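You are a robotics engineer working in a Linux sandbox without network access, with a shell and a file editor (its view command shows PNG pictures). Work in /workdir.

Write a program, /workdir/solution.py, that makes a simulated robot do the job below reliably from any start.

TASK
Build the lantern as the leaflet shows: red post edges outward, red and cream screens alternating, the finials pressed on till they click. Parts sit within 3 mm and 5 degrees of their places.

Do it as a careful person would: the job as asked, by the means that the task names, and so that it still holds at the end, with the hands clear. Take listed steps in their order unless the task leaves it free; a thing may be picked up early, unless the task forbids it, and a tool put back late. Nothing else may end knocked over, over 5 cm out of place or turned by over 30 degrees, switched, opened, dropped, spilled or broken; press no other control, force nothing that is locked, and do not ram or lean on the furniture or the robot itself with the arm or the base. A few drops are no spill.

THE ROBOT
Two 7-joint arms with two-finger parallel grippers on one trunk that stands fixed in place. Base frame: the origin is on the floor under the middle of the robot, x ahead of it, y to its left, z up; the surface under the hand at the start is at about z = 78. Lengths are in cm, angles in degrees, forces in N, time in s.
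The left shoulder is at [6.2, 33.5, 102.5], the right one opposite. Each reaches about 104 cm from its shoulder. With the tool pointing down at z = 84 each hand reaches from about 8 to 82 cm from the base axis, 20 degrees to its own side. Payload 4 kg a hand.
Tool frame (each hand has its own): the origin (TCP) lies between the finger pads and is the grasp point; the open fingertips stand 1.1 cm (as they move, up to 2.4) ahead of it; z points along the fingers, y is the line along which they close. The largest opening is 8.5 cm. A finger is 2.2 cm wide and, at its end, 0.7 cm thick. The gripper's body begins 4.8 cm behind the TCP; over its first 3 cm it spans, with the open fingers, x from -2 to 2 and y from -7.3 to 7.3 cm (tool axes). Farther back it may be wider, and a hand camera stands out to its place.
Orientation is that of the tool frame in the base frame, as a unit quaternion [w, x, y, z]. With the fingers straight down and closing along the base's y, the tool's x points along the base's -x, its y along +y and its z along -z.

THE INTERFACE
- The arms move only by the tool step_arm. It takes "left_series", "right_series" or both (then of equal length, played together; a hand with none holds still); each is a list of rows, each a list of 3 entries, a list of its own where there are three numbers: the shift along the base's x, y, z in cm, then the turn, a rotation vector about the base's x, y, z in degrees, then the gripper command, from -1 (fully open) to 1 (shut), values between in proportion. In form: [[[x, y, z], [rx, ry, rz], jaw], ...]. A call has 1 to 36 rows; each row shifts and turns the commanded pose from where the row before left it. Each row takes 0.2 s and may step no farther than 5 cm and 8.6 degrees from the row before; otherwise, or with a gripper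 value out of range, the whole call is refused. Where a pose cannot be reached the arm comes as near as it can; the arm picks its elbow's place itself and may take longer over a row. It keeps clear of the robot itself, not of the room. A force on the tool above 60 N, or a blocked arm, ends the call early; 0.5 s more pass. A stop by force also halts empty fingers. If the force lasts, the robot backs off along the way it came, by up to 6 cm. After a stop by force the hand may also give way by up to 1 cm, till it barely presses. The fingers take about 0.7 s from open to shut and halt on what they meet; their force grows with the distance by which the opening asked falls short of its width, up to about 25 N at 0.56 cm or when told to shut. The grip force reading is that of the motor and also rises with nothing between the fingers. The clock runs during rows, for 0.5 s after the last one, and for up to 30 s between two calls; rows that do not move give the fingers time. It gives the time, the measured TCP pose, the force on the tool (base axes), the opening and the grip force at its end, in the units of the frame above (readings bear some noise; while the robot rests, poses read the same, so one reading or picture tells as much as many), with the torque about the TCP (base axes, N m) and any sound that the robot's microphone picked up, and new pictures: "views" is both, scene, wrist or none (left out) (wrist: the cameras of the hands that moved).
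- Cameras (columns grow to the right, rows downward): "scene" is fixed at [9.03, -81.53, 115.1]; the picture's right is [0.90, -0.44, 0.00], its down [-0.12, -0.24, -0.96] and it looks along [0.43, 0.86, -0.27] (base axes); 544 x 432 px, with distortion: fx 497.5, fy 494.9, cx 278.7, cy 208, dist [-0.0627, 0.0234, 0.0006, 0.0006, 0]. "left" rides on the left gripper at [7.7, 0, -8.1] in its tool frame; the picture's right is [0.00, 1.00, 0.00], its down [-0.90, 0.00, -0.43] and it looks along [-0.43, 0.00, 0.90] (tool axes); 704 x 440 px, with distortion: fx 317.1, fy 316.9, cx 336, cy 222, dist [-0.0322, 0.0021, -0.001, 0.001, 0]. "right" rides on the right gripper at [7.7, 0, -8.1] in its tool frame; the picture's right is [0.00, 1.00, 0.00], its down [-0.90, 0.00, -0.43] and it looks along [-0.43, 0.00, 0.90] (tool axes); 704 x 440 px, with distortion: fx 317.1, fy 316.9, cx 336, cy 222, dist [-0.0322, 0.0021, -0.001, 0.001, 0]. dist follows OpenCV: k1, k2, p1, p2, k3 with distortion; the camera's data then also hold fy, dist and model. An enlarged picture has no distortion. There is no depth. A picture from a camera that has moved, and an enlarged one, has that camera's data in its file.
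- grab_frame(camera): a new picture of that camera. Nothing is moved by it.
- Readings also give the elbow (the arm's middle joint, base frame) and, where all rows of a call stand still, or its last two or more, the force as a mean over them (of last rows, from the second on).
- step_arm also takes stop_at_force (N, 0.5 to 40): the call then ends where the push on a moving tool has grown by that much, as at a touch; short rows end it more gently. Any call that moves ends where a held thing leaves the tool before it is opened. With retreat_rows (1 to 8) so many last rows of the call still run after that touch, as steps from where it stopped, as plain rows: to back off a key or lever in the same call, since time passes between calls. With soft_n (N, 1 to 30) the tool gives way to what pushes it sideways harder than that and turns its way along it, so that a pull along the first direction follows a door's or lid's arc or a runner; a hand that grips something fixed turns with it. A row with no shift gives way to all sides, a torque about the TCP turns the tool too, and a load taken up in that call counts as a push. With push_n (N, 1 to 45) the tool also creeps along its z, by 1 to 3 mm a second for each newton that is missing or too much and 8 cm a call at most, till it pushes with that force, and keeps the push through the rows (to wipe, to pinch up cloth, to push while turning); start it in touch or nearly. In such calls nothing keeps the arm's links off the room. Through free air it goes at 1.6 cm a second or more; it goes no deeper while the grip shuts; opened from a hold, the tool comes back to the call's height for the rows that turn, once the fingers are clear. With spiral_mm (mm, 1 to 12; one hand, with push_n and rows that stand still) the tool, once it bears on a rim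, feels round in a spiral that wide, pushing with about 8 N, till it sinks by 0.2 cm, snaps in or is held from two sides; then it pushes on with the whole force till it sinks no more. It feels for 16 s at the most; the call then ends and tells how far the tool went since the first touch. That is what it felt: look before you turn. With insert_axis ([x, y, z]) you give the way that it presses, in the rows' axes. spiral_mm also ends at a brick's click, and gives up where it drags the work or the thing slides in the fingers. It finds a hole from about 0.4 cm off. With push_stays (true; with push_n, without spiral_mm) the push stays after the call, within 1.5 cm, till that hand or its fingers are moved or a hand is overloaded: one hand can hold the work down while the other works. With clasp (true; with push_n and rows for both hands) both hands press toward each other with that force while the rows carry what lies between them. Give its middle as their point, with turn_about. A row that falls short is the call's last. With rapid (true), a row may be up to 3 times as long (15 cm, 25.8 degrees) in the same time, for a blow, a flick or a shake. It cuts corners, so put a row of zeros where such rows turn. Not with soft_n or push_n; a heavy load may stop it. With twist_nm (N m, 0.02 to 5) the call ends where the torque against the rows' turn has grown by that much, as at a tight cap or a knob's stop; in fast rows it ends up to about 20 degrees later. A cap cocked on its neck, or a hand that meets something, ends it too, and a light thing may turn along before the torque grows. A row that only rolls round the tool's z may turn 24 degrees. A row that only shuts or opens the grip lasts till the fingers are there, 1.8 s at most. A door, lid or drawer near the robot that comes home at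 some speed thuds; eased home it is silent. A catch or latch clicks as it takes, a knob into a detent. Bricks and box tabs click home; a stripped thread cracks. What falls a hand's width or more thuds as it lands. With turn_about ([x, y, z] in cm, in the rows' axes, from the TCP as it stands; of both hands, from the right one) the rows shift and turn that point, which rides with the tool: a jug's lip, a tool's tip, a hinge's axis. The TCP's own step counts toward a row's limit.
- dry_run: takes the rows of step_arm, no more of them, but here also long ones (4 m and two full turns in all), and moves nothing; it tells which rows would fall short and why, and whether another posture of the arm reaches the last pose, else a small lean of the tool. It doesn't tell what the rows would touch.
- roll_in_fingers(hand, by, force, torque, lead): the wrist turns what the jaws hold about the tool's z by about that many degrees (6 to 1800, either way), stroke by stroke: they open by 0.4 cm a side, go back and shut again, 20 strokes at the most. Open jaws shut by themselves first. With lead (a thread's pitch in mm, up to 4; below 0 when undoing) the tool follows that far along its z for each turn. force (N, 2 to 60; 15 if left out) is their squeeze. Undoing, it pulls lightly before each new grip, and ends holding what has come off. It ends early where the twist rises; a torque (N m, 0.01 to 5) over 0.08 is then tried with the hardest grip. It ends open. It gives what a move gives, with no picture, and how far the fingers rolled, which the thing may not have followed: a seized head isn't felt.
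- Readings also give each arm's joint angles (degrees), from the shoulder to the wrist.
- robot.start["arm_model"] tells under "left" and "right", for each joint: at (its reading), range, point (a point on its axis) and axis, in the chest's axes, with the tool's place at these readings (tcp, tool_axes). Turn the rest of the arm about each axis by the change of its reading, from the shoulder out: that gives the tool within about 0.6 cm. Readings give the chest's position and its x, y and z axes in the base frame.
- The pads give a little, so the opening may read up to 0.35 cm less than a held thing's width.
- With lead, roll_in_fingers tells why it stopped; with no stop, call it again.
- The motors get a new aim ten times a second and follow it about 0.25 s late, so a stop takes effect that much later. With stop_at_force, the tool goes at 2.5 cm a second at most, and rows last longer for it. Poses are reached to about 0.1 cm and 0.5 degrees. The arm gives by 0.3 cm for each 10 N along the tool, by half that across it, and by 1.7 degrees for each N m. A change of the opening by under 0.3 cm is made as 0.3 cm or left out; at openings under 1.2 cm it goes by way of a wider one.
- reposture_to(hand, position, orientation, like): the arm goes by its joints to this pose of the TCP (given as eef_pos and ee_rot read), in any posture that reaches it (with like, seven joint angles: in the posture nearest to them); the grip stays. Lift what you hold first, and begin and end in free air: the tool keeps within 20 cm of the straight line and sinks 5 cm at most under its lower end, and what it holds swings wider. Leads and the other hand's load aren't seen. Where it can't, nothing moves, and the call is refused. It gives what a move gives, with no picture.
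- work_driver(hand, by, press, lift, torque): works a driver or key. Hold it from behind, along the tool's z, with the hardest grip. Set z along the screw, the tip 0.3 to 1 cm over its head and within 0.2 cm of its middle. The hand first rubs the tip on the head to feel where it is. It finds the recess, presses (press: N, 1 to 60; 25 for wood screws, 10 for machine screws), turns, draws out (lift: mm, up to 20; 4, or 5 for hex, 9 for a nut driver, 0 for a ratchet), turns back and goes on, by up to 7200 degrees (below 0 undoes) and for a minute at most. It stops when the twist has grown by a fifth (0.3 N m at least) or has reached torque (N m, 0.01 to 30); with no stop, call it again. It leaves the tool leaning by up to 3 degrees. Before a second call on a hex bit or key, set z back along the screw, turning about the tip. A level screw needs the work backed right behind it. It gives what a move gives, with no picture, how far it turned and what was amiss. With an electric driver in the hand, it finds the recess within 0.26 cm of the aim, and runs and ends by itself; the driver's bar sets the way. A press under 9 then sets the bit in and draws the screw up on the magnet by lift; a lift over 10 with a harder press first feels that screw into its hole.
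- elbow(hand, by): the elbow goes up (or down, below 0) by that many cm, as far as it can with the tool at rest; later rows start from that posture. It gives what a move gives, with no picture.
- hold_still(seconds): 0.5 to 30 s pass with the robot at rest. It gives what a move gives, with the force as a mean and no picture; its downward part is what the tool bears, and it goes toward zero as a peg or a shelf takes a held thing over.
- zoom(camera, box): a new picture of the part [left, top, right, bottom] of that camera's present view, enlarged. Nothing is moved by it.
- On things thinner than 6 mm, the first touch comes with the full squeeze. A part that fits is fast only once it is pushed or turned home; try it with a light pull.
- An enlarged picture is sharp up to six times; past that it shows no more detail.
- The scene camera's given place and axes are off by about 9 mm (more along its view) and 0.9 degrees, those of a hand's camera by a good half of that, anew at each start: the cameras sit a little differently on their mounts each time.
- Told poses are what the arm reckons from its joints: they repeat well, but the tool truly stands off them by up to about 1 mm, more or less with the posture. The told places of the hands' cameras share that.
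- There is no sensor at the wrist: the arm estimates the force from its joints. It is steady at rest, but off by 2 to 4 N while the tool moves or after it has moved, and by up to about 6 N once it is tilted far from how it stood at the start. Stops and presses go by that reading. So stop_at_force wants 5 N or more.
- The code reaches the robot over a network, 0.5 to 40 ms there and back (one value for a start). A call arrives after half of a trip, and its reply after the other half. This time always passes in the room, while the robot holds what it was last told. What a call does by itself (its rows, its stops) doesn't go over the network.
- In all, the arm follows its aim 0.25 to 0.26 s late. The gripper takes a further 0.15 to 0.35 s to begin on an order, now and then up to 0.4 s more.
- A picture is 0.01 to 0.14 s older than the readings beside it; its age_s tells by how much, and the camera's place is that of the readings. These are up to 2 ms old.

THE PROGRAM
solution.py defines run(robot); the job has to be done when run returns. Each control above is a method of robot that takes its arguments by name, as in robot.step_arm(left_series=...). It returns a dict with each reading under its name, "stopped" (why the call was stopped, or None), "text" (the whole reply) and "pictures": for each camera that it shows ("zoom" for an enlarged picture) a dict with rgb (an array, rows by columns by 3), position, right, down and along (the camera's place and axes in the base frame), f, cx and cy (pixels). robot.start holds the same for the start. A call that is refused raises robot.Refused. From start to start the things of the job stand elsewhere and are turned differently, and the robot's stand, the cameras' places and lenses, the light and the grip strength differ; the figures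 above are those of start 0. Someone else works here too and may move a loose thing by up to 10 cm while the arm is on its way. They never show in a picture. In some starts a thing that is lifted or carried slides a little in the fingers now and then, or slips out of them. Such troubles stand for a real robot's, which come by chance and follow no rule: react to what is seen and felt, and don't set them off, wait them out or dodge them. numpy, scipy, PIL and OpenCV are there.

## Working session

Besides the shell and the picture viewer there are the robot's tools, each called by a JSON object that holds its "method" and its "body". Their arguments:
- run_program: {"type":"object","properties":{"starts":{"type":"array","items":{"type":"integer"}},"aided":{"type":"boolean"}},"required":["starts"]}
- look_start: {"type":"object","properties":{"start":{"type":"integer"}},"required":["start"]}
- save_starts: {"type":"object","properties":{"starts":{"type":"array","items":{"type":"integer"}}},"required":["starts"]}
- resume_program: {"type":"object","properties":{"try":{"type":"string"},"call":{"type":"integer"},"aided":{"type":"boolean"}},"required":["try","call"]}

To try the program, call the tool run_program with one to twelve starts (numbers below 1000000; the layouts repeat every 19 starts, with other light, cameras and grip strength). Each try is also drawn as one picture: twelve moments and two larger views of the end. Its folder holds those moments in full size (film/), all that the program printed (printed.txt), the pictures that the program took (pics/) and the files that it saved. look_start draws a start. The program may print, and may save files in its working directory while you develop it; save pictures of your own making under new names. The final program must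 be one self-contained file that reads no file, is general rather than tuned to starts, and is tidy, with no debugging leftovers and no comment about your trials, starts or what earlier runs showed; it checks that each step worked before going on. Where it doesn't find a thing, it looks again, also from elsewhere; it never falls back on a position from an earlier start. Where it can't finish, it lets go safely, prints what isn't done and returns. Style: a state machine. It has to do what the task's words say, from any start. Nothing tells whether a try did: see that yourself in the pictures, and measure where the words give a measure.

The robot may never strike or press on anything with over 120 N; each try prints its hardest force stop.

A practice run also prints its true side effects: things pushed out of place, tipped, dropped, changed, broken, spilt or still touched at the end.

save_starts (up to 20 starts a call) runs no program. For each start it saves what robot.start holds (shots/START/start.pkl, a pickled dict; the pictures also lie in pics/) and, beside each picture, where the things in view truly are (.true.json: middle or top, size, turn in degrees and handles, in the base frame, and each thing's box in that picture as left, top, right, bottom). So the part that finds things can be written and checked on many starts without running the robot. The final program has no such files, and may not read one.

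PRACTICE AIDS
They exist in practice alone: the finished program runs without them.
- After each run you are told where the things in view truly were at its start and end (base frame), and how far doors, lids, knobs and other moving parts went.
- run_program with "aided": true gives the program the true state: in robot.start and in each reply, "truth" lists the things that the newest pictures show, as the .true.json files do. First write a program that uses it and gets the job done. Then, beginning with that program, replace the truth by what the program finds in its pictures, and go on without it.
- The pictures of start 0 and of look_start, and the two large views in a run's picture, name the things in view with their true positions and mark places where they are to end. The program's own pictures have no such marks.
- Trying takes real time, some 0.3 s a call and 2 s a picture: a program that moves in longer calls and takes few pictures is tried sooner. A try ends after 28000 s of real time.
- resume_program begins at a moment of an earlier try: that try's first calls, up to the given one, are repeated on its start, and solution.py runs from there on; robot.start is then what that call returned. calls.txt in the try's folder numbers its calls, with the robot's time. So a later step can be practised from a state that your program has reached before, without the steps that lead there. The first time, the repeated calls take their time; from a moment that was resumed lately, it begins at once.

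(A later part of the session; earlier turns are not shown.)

```bash
cd /workdir && cat src/d_arm.py
```

```text
# ---------------------------------------------------------------------------------- arms

UPPER_ARM, FOREARM, WRIST = 42.1, 31.4, 30.95
NEAREST, FARTHEST = 26.0, 73.0      # the wrist from the shoulder
APART = 21.0                        # the wrist from the other arm's column
MARGIN = 2.0                        # room left round things on the way
ROW_SHIFT, ROW_TURN, ROWS = 4.5, 8.2, 36


class Setback(Exception):
    """Something did not go as planned."""


class Rig:
    """The robot and its newest readings."""

    def __init__(self, robot):
        self.robot, self.reading, self.clicks = robot, robot.start, 0

    def call(self, name, **arguments):
        try:
            reply = getattr(self.robot, name)(**arguments)
        except self.robot.Refused as refusal:
            raise Setback(f"{name} was refused: {refusal}") from refusal
        if "left_eef_pos" in reply:
            self.reading = reply
        heard = [line for line in reply["text"].splitlines() if "heard" in line]
        self.clicks += any("snap" in line or "click" in line for line in heard)
        return reply


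def blend(start, goal, way_round=0):
    """The poses from start to goal, as a function of the share of the way.

    The fingers' direction swings the short way; the roll about them may go the long way round.
    """
    def parts(pose):
        swung = swing(-UP, pose.axis)
        return rotvec_of(swung), azimuth(swung.T @ -pose.R[:, 0])

    (swing0, yaw0), (swing1, yaw1) = parts(start), parts(goal)
    roll = wrap(yaw1 - yaw0)
    roll -= way_round * math.copysign(360, roll)

    def at(share):
        axes = turn(swing0 + share * (swing1 - swing0)) @ tool_axes(yaw0 + share * roll)
        return Pose(start.p + share * (goal.p - start.p), axes)

    return at, math.hypot(roll, norm(swing1 - swing0))


def leg(start, goal, way_round=0, stride=2.0):
    """Poses from start (left out) to goal, near enough together to be checked."""
    at, angle = blend(start, goal, way_round)
    count = max(1, math.ceil(norm(goal.p - start.p) / stride), math.ceil(angle / 7.5))
    return [at((k + 1) / count) for k in range(count)]


def paced(start, poses):
    """The same way as rows the arm can take, easing in and out."""
    poses = [start] + poses
    lengths = [max(norm(b.p - a.p) / ROW_SHIFT, a.angle_to(b) / ROW_TURN, 1e-6) for a, b in zip(poses, poses[1:])]
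    marks = np.r_[0, np.cumsum(lengths)]
    for count in itertools.count(1):
        speeds = np.minimum(1, 0.4 * np.minimum(np.arange(count) + 1, count - np.arange(count)))
        if speeds.sum() >= marks[-1]:
            break
    rows = []
    for mark in np.cumsum(speeds) / speeds.sum() * marks[-1]:
        k = min(np.searchsorted(marks, mark), len(lengths)) - 1
        rows.append(blend(poses[k], poses[k + 1])[0]((mark - marks[k]) / lengths[k]))
    return rows


def rows_through(start, legs):
    """Rows along the legs, with a row of rest at each corner."""
    rows = []
    for poses in legs:
        last = rows[-1] if rows else start
        if len(poses) > 1 or norm(poses[0].p - last.p) > 0.03 or last.angle_to(poses[0]) > 0.2:
            rows += paced(last, poses) + poses[-1:]
    return rows or legs[-1]


class Arm:
    """One arm with its gripper and camera."""

    def __init__(self, rig, side):
        self.rig, self.side = rig, side
        self.sign = 1 if side == "left" else -1
        start = rig.reading
        chest = Pose(start["chest position"], np.transpose(start["chest axes"]))
        column, shoulder = start["arm_model"][side]["point"][:2]
        self.shoulder = chest @ [column[0], column[1], shoulder[2]]
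        picture = start["pictures"][side]
        self.lens = self.pose.inv() @ picture["position"]
        self.gaze = self.pose.R.T @ picture["along"]
        self.aim = self.pose        # the pose asked for
        self.mount = Pose()         # correction of the camera's told place
        self.wood = None            # the trays' colour in this camera
        self.gap = OPEN             # the opening asked for
        self.load = None            # the thing held, in the tool frame
        self.grasp = None           # how it was taken
        self.width = 0.0            # the opening on it
        self.dropped = None         # a part that slipped out, as it was last known
        self.latest = None          # the newest whole picture
        self.rest = Pose(self.shoulder + vec(33, 8 * self.sign, 8), tool_axes(-60 * self.sign + 180))

    def read(self, name):
        return self.rig.reading[f"{self.side}_{name}"]

    @property
    def pose(self):
        w, x, y, z = self.read("ee_rot")
        return Pose(self.read("eef_pos"), Rotation.from_quat([x, y, z, w]).as_matrix())

    @property
    def held(self):
        return self.load.at(self.pose @ self.load.pose)

    def balls(self, gap=None):
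        if self.load:
            return np.vstack([hand_balls(self.width), self.load.balls])
        return hand_balls(max(self.gap, gap or 0))

    # kinematics

    def joints(self, poses):
        """The joint angles with the elbow on top, and the wrist's distance from the shoulder."""
        def angle(a, b, about):
            return np.degrees(np.arctan2((np.cross(a, b) * about).sum(-1), (a * b).sum(-1)))

        axes = np.array([pose.R for pose in poses])
        fingers = axes[:, :, 2]
        to_wrist = np.array([pose.p for pose in poses]) - WRIST * fingers - self.shoulder
        line, span = unit(to_wrist), np.clip(norm(to_wrist), 12, 73.4)[:, None]
        hinge = unit(np.cross(UP, line))
        foot = (UPPER_ARM ** 2 - FOREARM ** 2 + span ** 2) / (2 * span)
        upper = unit(foot * line + np.sqrt(UPPER_ARM ** 2 - foot ** 2) * np.cross(line, hinge))
        fore = unit(span * line - UPPER_ARM * upper)
        bend = unit(np.cross(fore, fingers))
        angles = np.column_stack([-np.degrees(np.arctan2(line[:, 1], line[:, 0])), angle(UP, upper, hinge),
                                  0 * line[:, 0], angle(upper, fore, hinge), angle(hinge, bend, fore),
                                  angle(fore, fingers, bend), angle(bend, -axes[:, :, 1], fingers)])
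        angles[:, ::2] *= self.sign
        return angles, norm(to_wrist)

    def strain(self, poses, moving=False):
        """0 for easy poses, 1 at the edge of what the arm can do.  A way is followed from
        the present joint angles on, so that no wrist joint is wound past its end."""
        angles, span = self.joints(poses)
        rolls = angles[:, [4, 6]]
        if moving:
            rolls = np.unwrap(rolls, period=360, axis=0)
            rolls += 360 * np.round((np.array(self.read("joint angles"))[[4, 6]] - rolls[0]) / 360)
        wrists = np.array([pose.p - WRIST * pose.axis for pose in poses])
        apart = norm(wrists[:, :2] - self.shoulder[:2] * [1, -1])
        shares = [(APART + 6 - apart) / 6, (NEAREST + 5 - span) / 5, (span - FARTHEST + 7) / 7,
                  (np.abs(rolls[:, 0]) - 115) / 40, (45 - angles[:, 5]) / 25, (angles[:, 5] - 104) / 11,
                  (np.abs(rolls[:, 1]) - 125) / 70]
        return np.maximum(np.max(shares, axis=0), 0)

    def within_reach(self, pose):
        """The pose, leaned outward if it is too far or shifted outward if it is too near."""
        to_wrist = pose.p - WRIST * pose.axis - self.shoulder
        if norm(to_wrist) > FARTHEST - 1:
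            outward = pose.p - self.shoulder
            cosine = (outward @ outward + WRIST ** 2 - (FARTHEST - 1) ** 2) / (2 * norm(outward) * WRIST)
            lean = angle_between(pose.axis, outward) - math.degrees(math.acos(min(cosine, 1)))
            return pose.turned(turn(unit(np.cross(pose.axis, outward)) * lean), pose.p)
        level = norm(to_wrist[:2])
        least = math.sqrt(max((NEAREST + 2) ** 2 - to_wrist[2] ** 2, 15 ** 2))
        return pose.shifted(np.r_[to_wrist[:2], 0] / level * max(least - level, 0))

    # motion

    def rows(self, start, poses):
        """Rows through the poses, as finely as the arm takes them, and the pose where they end."""
        rows, jaw = [], float(np.clip(1 - 2 * self.gap / OPEN, -1, 1))
        for pose in poses:
            shift, spin = (pose.p - start.p).round(2), rotvec_of(pose.R @ start.R.T).round(1)
            start = Pose(start.p + shift, turn(spin) @ start.R)
            rows.append([shift.tolist(), spin.tolist(), jaw])
        return rows, start

    def follow(self, poses, **options):
        """Goes through the poses, a row each; tells whether something stopped it."""
        if norm(poses[0].p - self.aim.p) > ROW_SHIFT or poses[0].angle_to(self.aim) > ROW_TURN:
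            poses = paced(self.aim, poses[:1]) + poses[1:]
        for first in range(0, len(poses), ROWS):
            rows, end = self.rows(self.aim, poses[first:first + ROWS])
            held = self.load and self.held
            stopped = self.rig.call("step_arm", **{f"{self.side}_series": rows}, **options)["stopped"]
            far, pressing = norm(end.p - self.pose.p) > 0.25, norm(self.read("wrist_force")) > 3
            self.aim = blend(self.pose, end)[0](0 if stopped else 0.85 if not far else 1 if pressing else 0.5)
            self.check_load(held)
            if stopped:
                return True
        return False

    def check_load(self, held):
        if self.load and self.read("opening") < min(0.6 * self.width, 0.4):
            self.dropped, self.load = held, None
            raise Setback("the part slipped out of the fingers")

    def arrive(self, rows):
        goal = rows[-1]
        for _ in range(2):
            if self.follow(rows):
                raise Setback(f"the {self.side} hand was stopped on its way")
            if norm(self.pose.p - goal.p) < 0.8 and self.pose.angle_to(goal) < 4:
                return
            if norm(self.read("wrist_force")) > 10 or norm(self.pose.p - goal.p) > 3:
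                break
            self.aim, rows = self.pose, rows_through(self.pose, [leg(self.pose, goal)])
        raise Setback(f"the {self.side} hand fell short")

    def move(self, *goals):
        """Short straight moves through room known to be free."""
        self.arrive(rows_through(self.pose, [leg(a, b) for a, b in zip([self.pose, *goals], goals)]))

    def feel(self, goal, force, careful=(0.0, 1.0), pace=0.2):
        """Goes straight toward the goal till it meets that force, in rows of that pace over its
        first and last stretch; gives the distance left."""
        start = self.aim if norm(self.aim.p - self.pose.p) < 0.25 else self.pose
        at, length = blend(start, goal)[0], max(norm(goal.p - start.p), 1e-3)
        marks = [0.0]
        while marks[-1] < length:
            fast = min(1.0, length - careful[1] - marks[-1]) if marks[-1] >= careful[0] else 0
            marks.append(marks[-1] + max(pace, fast))
        self.follow([at(min(mark / length, 1)) for mark in marks[1:]], stop_at_force=force)
        return float((goal.p - self.pose.p) @ (goal.p - start.p)) / length

    def set_gap(self, gap):
        """Moves the fingers alone; gives the opening they come to."""
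        if norm(self.aim.p - self.pose.p) > 0.25:
            self.follow([self.pose])
        self.gap = min(gap, OPEN)
        self.follow([self.aim])
        return self.read("opening")

    def let_go(self, gap):
        self.load = None
        self.set_gap(gap)

    def ways(self, goal, balls, obstacles):
        """Ways to the goal that keep clear of the obstacles, lowest first, as lists of legs.

        A part that could hang lower in the fingers is given room for that too.
        """
        start, sag = self.pose, self.grasp.sag if self.load else 0
        sagged = np.vstack([balls, self.load.at(self.load.pose.backed(sag)).balls]) if sag else balls
        room = np.minimum(clearance(balls, [start, goal], obstacles), MARGIN) - 0.2
        ease = max(1.0, *(self.strain([start, goal]) + 0.05))
        for rise, way_round in itertools.product((None, 0, 3, 6, 9, 13, 17, 22, 28)[bool(sag):], (0, 1)):
            if rise is None:
                legs = [leg(start, goal, way_round)]
                from_ends = np.array([[norm(pose.p - end.p) for end in (start, goal)] for pose in legs[0]])
                needs = [np.minimum((room + 0.3 * from_ends).min(1), MARGIN - 0.2)]
            else:
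                height = max(start.p[2], goal.p[2]) + rise
                corners = [start, start.raised(height - start.p[2]), goal.raised(height - goal.p[2]), goal]
                legs = [leg(a, b, way) for a, b, way in zip(corners, corners[1:], (0, way_round, 0))]
                needs = [min(room[0], 0.6), MARGIN - 0.2, min(room[1], 0.6)]
            legs = [[self.within_reach(pose) for pose in poses] for poses in legs]
            legs[-1][-1] = goal
            strain = self.strain([start] + sum(legs, []), moving=True)
            if strain[1:].max() <= max(ease, strain[0] + 0.05) and all(
                    np.all(clearance(body, poses, obstacles) >= need)
                    for body, poses, need in zip((balls, sagged, balls), legs, needs)):
                yield legs

    def travel(self, goal, obstacles, gap=None):
        """Goes to the goal round the obstacles, bringing empty fingers to that opening."""
        if norm(goal.p - self.pose.p) < 0.15 and goal.angle_to(self.pose) < 0.6 and gap in (None, self.gap):
            return
        for attempt in range(2):
            for legs in itertools.islice(self.ways(goal, self.balls(gap), obstacles), 3):
                rows = rows_through(self.pose, legs)
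                if self.can_follow(rows):
                    self.gap = self.gap if gap is None else gap
                    self.arrive(rows)
                    return
            if attempt == 0:
                self.unwind(obstacles)
        raise Setback(f"the {self.side} arm finds no way there")

    def can_follow(self, poses):
        stride = math.ceil(len(poses) / ROWS)
        rows = self.rows(self.pose, poses[::-stride][::-1])[0]
        return "fall short" not in self.rig.call("dry_run", **{f"{self.side}_series": rows})["text"]

    def is_wound(self):
        """Whether the elbow has wandered far from the top."""
        actual = np.array(self.read("joint angles"))
        plain = self.joints([self.pose])[0][0]
        return abs(actual[2]) > 110 or np.abs(wrap(actual - plain)[4:]).max() > 22

    def unwind(self, obstacles):
        """Rises into free air and takes the posture with the elbow on top; where that is refused,
        does it at the resting place, where the upper arm stands upright."""
        for rise in range(0, 40, 4):
            high = self.within_reach(self.pose.raised(rise))
            if clearance(self.balls(), [high], obstacles, 12)[0] >= 10:
                break
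        if rise:
            self.move(high)
        upright = self.within_reach(Pose(high.p, swing(high.axis, -UP) @ high.R))
        try:
            self.reposture(upright)
        except Setback:
            resting = Pose([*self.rest.p[:2], max(high.p[2], self.rest.p[2])], upright.R)
            self.follow(paced(self.pose, [self.within_reach(pose) for pose in leg(self.pose, resting)]))
            self.reposture(resting)

    def reposture(self, pose):
        goals = [pose.turned(turn([0, 0, yaw]), pose.p) for yaw in (0, 30, -30, 60, -60)]
        held = self.load and self.held
        for goal in sorted(goals, key=lambda each: round(self.strain([each])[0], 1)):
            x, y, z, w = Rotation.from_matrix(goal.R).as_quat().tolist()
            with contextlib.suppress(Setback):
                self.rig.call("reposture_to", hand=self.side, position=goal.p.tolist(), orientation=[w, x, y, z],
                              like=self.joints([goal])[0][0].tolist())
                break
        else:
            raise Setback(f"the {self.side} arm can't change its posture")
        self.aim = self.pose
        self.check_load(held)

    # camera

    def view_of(self, picture):
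        return View(picture, self.pose, self.read("opening"), self.lens, self.mount)

    def look(self):
        self.latest = self.view_of(self.rig.call("grab_frame", camera=self.side)["pictures"][self.side])
        return self.latest

    def zoom(self, point, size):
        """An enlarged picture, size cm high, round the point."""
        moved = self.latest is None or norm(self.latest.tool.p - self.pose.p) > 0.1
        whole = self.look() if moved or self.latest.tool.angle_to(self.pose) > 0.3 else self.latest
        high = np.clip(size * whole.scale(point), whole.size[1] / 6, whole.size[1])
        half = whole.size * high / whole.size[1] / 2
        centre = np.clip(whole.project(point), half, whole.size - half)
        left, top, right, bottom = box = [int(value) for value in np.r_[centre - half, centre + half]]
        picture = self.rig.call("zoom", camera=self.side, box=box)["pictures"]["zoom"]
        return self.view_of({**picture, "rgb": exposed_like(picture["rgb"], whole.rgb[top:bottom, left:right])})

    def see_load(self, taken, views, aside, others, drops, turning):
        """Measures how the part has moved in the fingers since it was taken; gives its fall.

        The hand's own views show a slide sideways; a fall or a turn is judged only with views from aside.
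        """
        closing = self.pose.R[:, 1]
        level = unit(np.cross(UP, closing))
        pads = Pose(self.pose @ [0, 0, fingertip(self.width) - 1], np.column_stack([level, closing, np.cross(level, closing)]))
        held, others = taken.at(self.pose @ taken.pose), [*others, Thing(fingers_shape(self.width), self.pose)]
        blurs = {**dict.fromkeys(views, 0.06), **dict.fromkeys(aside, 0.13)}
        if aside:
            held, fall = find_slip(held, blurs, others, pads, drops, turning)
        else:
            fall = min(drops, key=drops.get)
            held = held.at(held.pose.shifted(fall * pads.axis))
        if fall < 0.7 and not turning:
            blurs = dict.fromkeys(views, 0.06)
        steps = slides(np.arange(-0.95, 0.96, 0.05))
        step = steps[np.argmax(slide_merits(held, blurs, others, pads, steps) - oddness(steps[:, 0]))]
        held = fit(held.at(held.pose.nudged(step, pads)), views, (0.015, 0.05, 0.015, 0.2, 0.05, 0.5), others, pads)[0]
        steps = slides(np.arange(-0.12, 0.125, 0.01))
        merits = slide_merits(held, dict.fromkeys(views, 0.025), others, pads, steps)
        self.load = held.at(self.pose.inv() @ held.pose.nudged(steps[np.argmax(merits - 3 * steps[:, 0] ** 2)], pads))
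        return fall

    def sees(self, pose, points, others):
        """The share of the points that the camera would show from that pose of the tool."""
        eye, blocks = pose @ self.lens, [Thing(fingers_shape(self.width if self.load else self.gap), pose), *others]
        if self.load:
            blocks.append(self.load.at(pose @ self.load.pose))
        seen = unit(points - eye) @ (pose.R @ self.gaze) > math.cos(math.radians(32))
        for thing in blocks:
            seen &= ~thing.hides(points, eye, 0.1 if thing not in others else -0.05)
        return seen.mean()

    def facing(self, point, distance, yaw, tilt):
        """The tool's pose with the camera that far from the point and looking at it."""
        axes = tool_axes(yaw, tilt)
        return Pose(point - axes @ (distance * self.gaze + self.lens), axes)
```

```bash
cd /workdir && cat src/c_vision.py
```

```text
# -------------------------------------------------------------------------------- vision

class View:
    """A picture of a hand camera, with the hand's pose and the correction of the mount."""

    def __init__(self, picture, tool, opening, lens, mount):
        self.rgb = np.float32(picture["rgb"])
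        self.smooth = cv2.GaussianBlur(self.rgb, (0, 0), 0.8)
        self.size = vec(self.rgb.shape[1], self.rgb.shape[0])
        self.focal = vec(picture["f"], picture.get("fy", picture["f"]))
        self.centre = vec(picture["cx"], picture["cy"]) - 0.5
        self.dist = np.array(picture.get("dist", np.zeros(5)), float)
        left, _, right = np.linalg.svd(np.column_stack([picture[k] for k in ("right", "down", "along")]))
        self.told = Pose(tool @ lens, left @ right)
        self.tool = tool
        self.fingers = Thing(fingers_shape(opening), tool)
        self.remount(mount)

    def remount(self, mount):
        self.camera = self.tool @ mount @ self.tool.inv() @ self.told
        self.eye = self.camera.p

    def project(self, points):
        local = self.camera.inv() @ points
        depth = np.maximum(local[..., 2], 0.5)
        x, y = np.clip(local[..., 0] / depth, -2, 2), np.clip(local[..., 1] / depth, -2, 2)
        k1, k2, p1, p2, k3 = self.dist
        r2 = x * x + y * y
        gain = 1 + r2 * (k1 + r2 * (k2 + r2 * k3))
        bent = np.stack([x * gain + 2 * p1 * x * y + p2 * (r2 + 2 * x * x),
                         y * gain + p1 * (r2 + 2 * y * y) + 2 * p2 * x * y], -1)
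        return np.where(local[..., 2:] > 0.5, bent * self.focal + self.centre, -1e4)

    def contains(self, pixels, margin=2.0):
        return np.all((pixels > margin) & (pixels < self.size - 1 - margin), axis=-1)

    def shows(self, points, others=()):
        """Which points are in the picture and not behind the fingers or the other things."""
        seen = self.contains(self.project(points)) & ~self.fingers.hides(points, self.eye, 0.08)
        for other in others:
            seen &= ~other.hides(points, self.eye, -0.03)
        return seen

    def sample(self, pixels, image=None):
        grid = np.float32(pixels).reshape(len(pixels), -1, 2)
        image = self.smooth if image is None else image
        values = cv2.remap(image, grid, None, cv2.INTER_LINEAR, borderMode=cv2.BORDER_REPLICATE)
        return values.reshape(*pixels.shape[:-1], 3)

    def colours(self, points, others=()):
        """The colours at those of the points that it shows."""
        points = points[self.shows(points, others)]
        return self.sample(self.project(points)) if len(points) else np.zeros((0, 3))

    def scale(self, point):
        """Pixels to the cm at that point."""
        return self.focal[0] / norm(point - self.eye)


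def exposed_like(rgb, model):
    """The picture with the levels of another that shows the same."""
    own, wanted = (np.percentile(each, (3, 25, 50, 75, 97)) for each in (rgb, model))
    return np.interp(rgb, [0, *own, 255], [0, *wanted, 255])


class Trace:
    """The colour steps across a thing's visible edges in one view."""

    def __init__(self, thing, view, others, reach):
        scale = view.scale(thing.middle)
        eye = thing.pose.inv() @ view.eye
        points, tangents = thing.shape.outline(eye, max(3.0 / scale, 0.08))
        points, tangents = thing.pose @ points, tangents @ thing.pose.R.T
        seen = view.shows(points, others)
        if thing.shape is not FINIAL:
            seen &= ~thing.hides(points, view.eye, -0.03)
        points, tangents = points[seen], tangents[seen]
        self.view, self.points, self.scale = view, points, scale
        if not len(points):
            return
        pixels = view.project(points)
        along = unit(view.project(points + 0.01 * tangents) - pixels)
        self.pixels, self.normals = pixels, along[:, ::-1] * [1, -1]
        self.rates = np.stack([((view.project(points + 0.01 * e) - pixels) * self.normals).sum(1)
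                               for e in np.eye(3)], 1) / 0.01
        self.half = int(np.clip(reach * scale, 4, 120))
        offsets = np.arange(-self.half - 1, self.half + 2)
        line = pixels[:, None] + offsets[:, None] * self.normals[:, None]
        colours = sum(view.sample(line + shift * along[:, None]) for shift in (-1.2, 0, 1.2)) / 3
        self.steps = norm(colours[:, 2:] - colours[:, :-2])
        self.contrast = self.steps / (6 + 0.04 * colours[:, 1:-1].mean(-1))
        self.evidence = self.contrast ** 2 / (1 + self.contrast ** 2)
        self.peaks = np.zeros_like(self.steps, bool)
        self.peaks[:, 1:-1] = (self.steps[:, 1:-1] > self.steps[:, :-2]) & (self.steps[:, 1:-1] >= self.steps[:, 2:])

    def jacobian(self, frame, pivot):
        """Pixels across the edges for each cm and degree of motion in that frame."""
        lever = np.cross(self.points - pivot, self.rates)
        return np.hstack([self.rates @ frame, np.radians(lever @ frame)])

    def nearest(self, spread):
        """For each point, the offset of the likeliest edge and the trust in it."""
        offsets = np.arange(-self.half, self.half + 1)
        liking = self.peaks * self.evidence * np.exp(-0.5 * (offsets / spread) ** 2)
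        best = np.clip(liking.argmax(1), 1, len(offsets) - 2)
        rows = np.arange(len(best))
        before, at, after = (self.steps[rows, best + k] for k in (-1, 0, 1))
        fine = np.clip(0.5 * (before - after) / np.minimum(before - 2 * at + after, -1e-6), -0.5, 0.5)
        return offsets[best] + fine, self.evidence[rows, best] * self.peaks[rows, best]


def traces_of(thing, views, others, reach):
    traces = [Trace(thing, view, others, reach) for view in views]
    return [trace for trace in traces if len(trace.points) >= 6]


def agreement(thing, views, others=()):
    """The share of its visible outline along which the pictures show an edge."""
    hits = []
    for trace in traces_of(thing, views, others, 0):
        tolerance = max(1.0, 0.04 * trace.scale)
        offsets, trust = trace.nearest(tolerance)
        hits.append(trust * (np.abs(offsets) < 1.3 * tolerance))
    return float(np.concatenate(hits).mean()) if hits else 0.0


class Fit:
    """Moves a thing onto its edges in the views.

    slack is how far it may be off: three shifts and three turns in the frame, by default its own.
    """

    def __init__(self, thing, views, slack, others=(), frame=None):
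        self.thing, self.views, self.others = thing, views, others
        self.slack = np.maximum(np.array(slack, float), 1e-4)
        self.start, self.frame, self.step = thing.pose, frame or thing.pose, np.zeros(6)
        radius = norm(thing.corners - self.frame.p).max()
        self.reach = self.slack[:3].max() + radius * math.radians(self.slack[3:].max())
        self.random = np.random.default_rng(0)
        self.score = 0.0

    def advance(self, step):
        self.step = self.step + step
        self.thing = self.thing.at(self.start.nudged(self.step, self.frame))

    def jacobian(self, trace):
        return trace.jacobian(self.frame.R, self.frame @ self.step[:3])

    def search(self, share):
        """Takes the best of many poses within that share of the slack."""
        tries = self.random.normal(size=(1500, 6)) * self.slack * share
        tries[0] = 0
        merit, count = np.zeros(len(tries)), 0
        for trace in traces_of(self.thing, self.views, self.others, 2.5 * self.reach * share):
            blur = max(0.7, 0.12 * self.reach * share * trace.scale)
            ridge = ndimage.maximum_filter1d(trace.evidence * trace.peaks, int(blur) | 1, axis=1)
            ridge = ndimage.gaussian_filter1d(ridge, blur / 2 + 0.4, axis=1)
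            some = np.arange(0, len(ridge), 1 + len(ridge) // 250)
            columns = np.rint(self.jacobian(trace)[some] @ tries.T).astype(int) + trace.half
            merit += ridge[some[:, None], np.clip(columns, 0, 2 * trace.half)].sum(0)
            count += len(some)
        merit = merit / max(count, 1) - 0.003 * (((self.step + tries) / self.slack) ** 2).sum(1)
        self.advance(tries[merit.argmax()])
        self.score = merit.max()
        return self

    def polish(self):
        """Narrows the search, then settles by least squares; the score is the agreement."""
        self.search(0.45).search(0.2)
        for spread in (0.15, 0.1, 0.06, 0.04, 0.04):
            system, pull = np.diag(self.slack ** -2.0), -self.step / self.slack ** 2
            for trace in traces_of(self.thing, self.views, self.others, 3 * spread):
                offsets, weights = weighted_offsets(trace, spread)
                jacobian = self.jacobian(trace)
                system += jacobian.T @ (weights[:, None] * jacobian)
                pull += jacobian.T @ (weights * offsets)
            self.advance(np.linalg.solve(system, pull))
        self.score = agreement(self.thing, self.views, self.others)
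        return self


def best_fit(fits, keep=3):
    """Of several first guesses, the thing that agrees best with the views, and its agreement."""
    hopeful = sorted((each.search(1.0) for each in fits), key=lambda each: -each.score)[:keep]
    best = max((each.polish() for each in hopeful), key=lambda each: each.score)
    return best.thing, best.score


def fit(thing, views, slack, others=(), frame=None):
    return best_fit([Fit(thing, views, slack, others, frame)])


def slides(sideways, down=(0,), turns=(0,)):
    """A grid of ways in which a part may move between the pads, as steps in the pads' frame."""
    return np.array([(x, 0, z, 0, angle, 0) for x in sideways for z in down for angle in turns], float)


def oddness(sideways):
    """What speaks against so much of a slide before any picture is seen."""
    return 0.1 * (1 - np.exp(-0.5 * (sideways / 0.14) ** 2)) + 0.1 * sideways ** 2


def slide_merits(thing, blurs, others, pads, steps):
    """How well the views, each good to its blur, show a held part after each of the steps.

    Only edges that such steps shift count, strong ones most, and each view has about the same
    say however few of them it shows.
    """
    merits = np.zeros(len(steps))
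    reach = 0.3 + np.abs(steps).max(0) @ [1, 0, 0.5, 0, 0.2, 0]
    for trace in traces_of(thing, list(blurs), others, reach):
        jacobian = trace.jacobian(pads.R, pads.p)
        weights = np.minimum(norm(jacobian * [2, 0, 2, 0, 12, 0]) / trace.scale, 1) ** 2
        some = np.flatnonzero(weights > 0.05)
        some = some[::1 + len(some) // 120]
        if len(some):
            blur = max(1.0, blurs[trace.view] * trace.scale)
            bell = -0.5 * (np.arange(-int(2.5 * blur), int(2.5 * blur) + 1) / blur) ** 2
            strength = (trace.peaks * trace.contrast ** 2 / (9 + trace.contrast ** 2))[some]
            ridge = np.exp(ndimage.grey_dilation(np.log(strength + 1e-4), structure=bell[None], mode="constant", cval=-9))
            columns = np.clip(np.rint(jacobian[some] @ steps.T).astype(int) + trace.half, 0, 2 * trace.half)
            merits += weights[some] @ np.take_along_axis(ridge, columns, 1) / (weights[some].sum() + 3)
    return merits


def find_slip(thing, blurs, others, pads, drops, turning):
    """Where a held part has slipped to, and how far down that is.

    drops are the likely falls, each with what speaks against it.  Any other fall, or a turn,
    has to show much better than all of those.
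    """
    local = slides(np.arange(-0.9, 0.91, 0.05), np.arange(-0.5, 0.49, 0.1), range(-3, 4) if turning else (0,))
    finds = []
    for fall, angle in itertools.product(np.arange(-0.5, 4, 1), range(-21, 22, 7) if turning else (0,)):
        anchor = thing.pose.shifted(fall * pads.axis).nudged(vec(0, 0, 0, 0, angle, 0), pads)
        falls, angles = fall + local[:, 2], np.abs(angle + local[:, 4])
        merits = slide_merits(thing.at(anchor), blurs, others, pads, local) - oddness(local[:, 0])
        odd = merits - 0.14 - (angles > 0) * np.maximum(0.12, 0.4 - 0.08 * angles)
        finds.append((odd.max(), anchor.nudged(local[odd.argmax()], pads), falls[odd.argmax()]))
        for drop, doubt in drops.items():
            like = np.where((np.abs(falls - drop) < 0.6) & (angles == 0), merits - doubt, -9)
            finds.append((like.max(), thing.pose.shifted(drop * pads.axis), drop))
    _, pose, fall = max(finds, key=lambda each: each[0])
    return thing.at(pose), fall


def sweep(thing, view, others):
    """Slides and turns an upright thing over the table; gives it at the places where the view
    shows its edges best."""
    cell, count = 0.5, 24
    light = cv2.GaussianBlur(np.log(view.rgb + 12), (0, 0), max(0.8, 0.3 * cell * view.scale(thing.middle)))
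    down, right = (slope.mean(-1) for slope in np.gradient(light, axis=(0, 1)))
    slope = np.float32(np.stack([right, down, 0 * down], -1) / np.hypot(np.hypot(right, down), 0.03)[..., None])
    shifts = np.array([(x, y, 0) for x, y in itertools.product(cell * np.arange(-count, count + 1), repeat=2)])
    yaws, scores = np.arange(-30, 30, 3), []
    for yaw in yaws:
        turned = thing.at(thing.pose.spun(yaw))
        points, tangents = thing.shape.outline(turned.pose.inv() @ view.eye, 0.6)
        points, tangents = turned.pose @ points, tangents @ turned.pose.R.T
        some = np.flatnonzero(~turned.hides(points, view.eye, -0.03))
        some = some[::1 + len(some) // 220]
        places = points[some] + shifts[:, None]
        pixels = view.project(places)
        along = unit(view.project(places + 0.05 * tangents[some]) - pixels)
        found = view.sample(pixels, slope)
        across = np.abs(found[..., 0] * along[..., 1] - found[..., 1] * along[..., 0])
        lengthwise = np.abs((found[..., :2] * along).sum(-1))
        scores.append(((across - lengthwise) * view.contains(pixels)).mean(1))
    best = np.max(scores, axis=0).reshape(2 * count + 1, -1)
    peaks = np.flatnonzero(best == ndimage.maximum_filter(best, 3))
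    finds = [thing.at(thing.pose.spun(yaws[np.argmax(scores, axis=0)[k]]).shifted(shifts[k]))
             for k in peaks[np.argsort(-best.ravel()[peaks])]]
    return [find for find in finds if all(other.distance(find.pose.p) > 7 for other in others)][:6]


def weighted_offsets(trace, spread):
    """Offsets to the nearest edges, and weights that discount those beyond the spread."""
    spread = max(1.0, spread * trace.scale)
    offsets, trust = trace.nearest(spread)
    noise = max(1.0, 0.04 * trace.scale)
    return offsets, trust / (1 + (offsets / spread) ** 2) ** 2 / noise ** 2 * min(1.0, 40 / len(offsets))


def measure_mount(thing, views, others, mount):
    """Corrects the camera's mount so that views from several sides agree on one flat thing.

    The thing is first fitted in each view alone; those fits lead the joint one to the right edges.
    """
    slack = vec(2, 2, 0.01, 0.02, 0.02, 5, 0.4, 0.4, 0.4, 0.6, 0.6, 0.6)
    start, first, step = thing.pose, mount, np.zeros(12)
    lens = Pose(views[0].tool.inv() @ views[0].told.p)
    alone = {view: view.camera.inv() @ fit(thing, [view], (0.6, 0.6, 0.4, 0.5, 0.5, 1.2), others)[0].pose
             for view in views}
    for stage, spread in enumerate((1.0, 0.4, 0.2, 0.1, 0.1, 0.06, 0.04, 0.04)):
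        system, pull = np.diag(slack ** -2.0), -step / slack ** 2
        for trace in traces_of(thing, views, others, 3 * spread):
            view = trace.view
            if stage < 4:
                pixels = view.project(view.camera @ alone[view] @ thing.pose.inv() @ trace.points)
                offsets = ((pixels - trace.pixels) * trace.normals).sum(1)
                weights = 40 / len(offsets) / (1 + (offsets / (spread * trace.scale)) ** 2) ** 2
            else:
                offsets, weights = weighted_offsets(trace, spread)
            jacobian = np.hstack([trace.jacobian(thing.pose.R, thing.pose.p), -trace.jacobian(view.tool.R, view.eye)])
            system += jacobian.T @ (weights[:, None] * jacobian)
            pull += jacobian.T @ (weights * offsets)
        step = step + np.linalg.solve(system, pull)
        thing, mount = thing.at(start.nudged(step[:6], start)), first.nudged(step[6:], lens)
        for view in views:
            view.remount(mount)
    return thing, mount


def at_height(eye, points, height):
    """Where the sight lines through the points come to that height."""
    return eye + (points - eye) * (height - eye[2]) / (points[..., 2:] - eye[2])


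class Plan:
    """A view redrawn from straight above, true for things at one height."""

    def __init__(self, view, height, low, high, cell, others=()):
        self.low, self.cell, self.height, self.eye = np.array(low, float), cell, height, view.eye
        x, y = np.meshgrid(np.arange(low[0], high[0], cell), np.arange(low[1], high[1], cell))
        points = np.stack([x, y, np.full_like(x, height)], -1)
        self.points = points.reshape(-1, 3)
        self.valid = view.shows(self.points, others).reshape(x.shape)
        blur = max(0.6, 0.4 * cell * view.scale(points.mean((0, 1))))
        self.rgb = view.sample(view.project(points), cv2.GaussianBlur(view.rgb, (0, 0), blur))

    def point(self, row, column):
        return np.r_[self.low + self.cell * vec(column, row), self.height]

    def behind(self, thing):
        """The cells whose sight lines meet the thing before the table."""
        return thing.hides(at_height(self.eye, self.points, TABLE_Z), self.eye, 0.1).reshape(self.valid.shape)

    def cover(self, thing):
        """The cells that the first of a thing's round surfaces covers."""
        mask = np.zeros(self.valid.shape, np.uint8)
        for cone in cones(thing.shape.profiles[0][0]):
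            cells = (at_height(self.eye, thing.pose @ cone, self.height)[:, :2] - self.low) / self.cell
            cv2.fillConvexPoly(mask, cv2.convexHull(np.int32(np.rint(16 * cells))), 255, cv2.LINE_AA, 4)
        return np.clip(np.float32(mask) / 127.5 - 1, 0, 1)

    def overlap(self, thing, likeness, reach):
        """Slides a round thing by up to so many cells over a map of what looks like it; gives it
        where it covers that best and leaves least of it over around itself, and how well."""
        inside = self.cover(thing)
        around = cv2.dilate(inside, cv2.getStructuringElement(cv2.MORPH_ELLIPSE, (11, 11))) - inside

        def under(values, mask):
            return cv2.matchTemplate(np.pad(np.float32(values * self.valid), reach), mask, cv2.TM_CCORR)

        score = under(likeness, inside) / (np.maximum(under(1, inside), 0.7 * inside.sum()) + under(likeness, around))
        row, column = np.unravel_index(score.argmax(), score.shape)
        return thing.at(thing.pose.shifted(self.cell * vec(column - reach, row - reach, 0))), float(score.max())

    def match(self, loops, yaws):
        """The best flat pose for outlines that are light on their left, and its score."""
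        light = cv2.GaussianBlur(np.log(self.rgb[..., 1] + 12), (0, 0), 0.7)
        slope = np.stack(np.gradient(light)[::-1], -1)
        slope *= (ndimage.binary_erosion(self.valid, iterations=2) / np.hypot(norm(slope), 0.07))[..., None]
        points, normals = [], []
        for corners in loops:
            for a, b in zip(corners, np.roll(corners, -1, 0)):
                count = max(2, round(norm(b - a) / self.cell))
                points.append(a + np.outer((np.arange(count) + 0.5) / count, b - a))
                normals.append(np.tile(unit(b - a)[::-1] * [-1, 1], (count, 1)))
        points, normals = np.vstack(points), np.vstack(normals)
        half = int(norm(points).max() / self.cell) + 2
        best = (-1.0, None)
        for yaw in yaws:
            cells = np.rint(placed(points, yaw) / self.cell).astype(int) + half
            kernel = np.zeros((2 * half + 1, 2 * half + 1, 2))
            np.add.at(kernel, (cells[:, 1], cells[:, 0]), placed(normals, yaw) / len(points))
            score = sum(cv2.filter2D(np.float64(slope[..., k]), -1, kernel[..., k], borderType=cv2.BORDER_CONSTANT)
                        for k in (0, 1))
            if score.max() > best[0]:
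                best = (score.max(), Pose.flat(self.point(*np.unravel_index(score.argmax(), score.shape)), yaw))
        return best[1], best[0]
```

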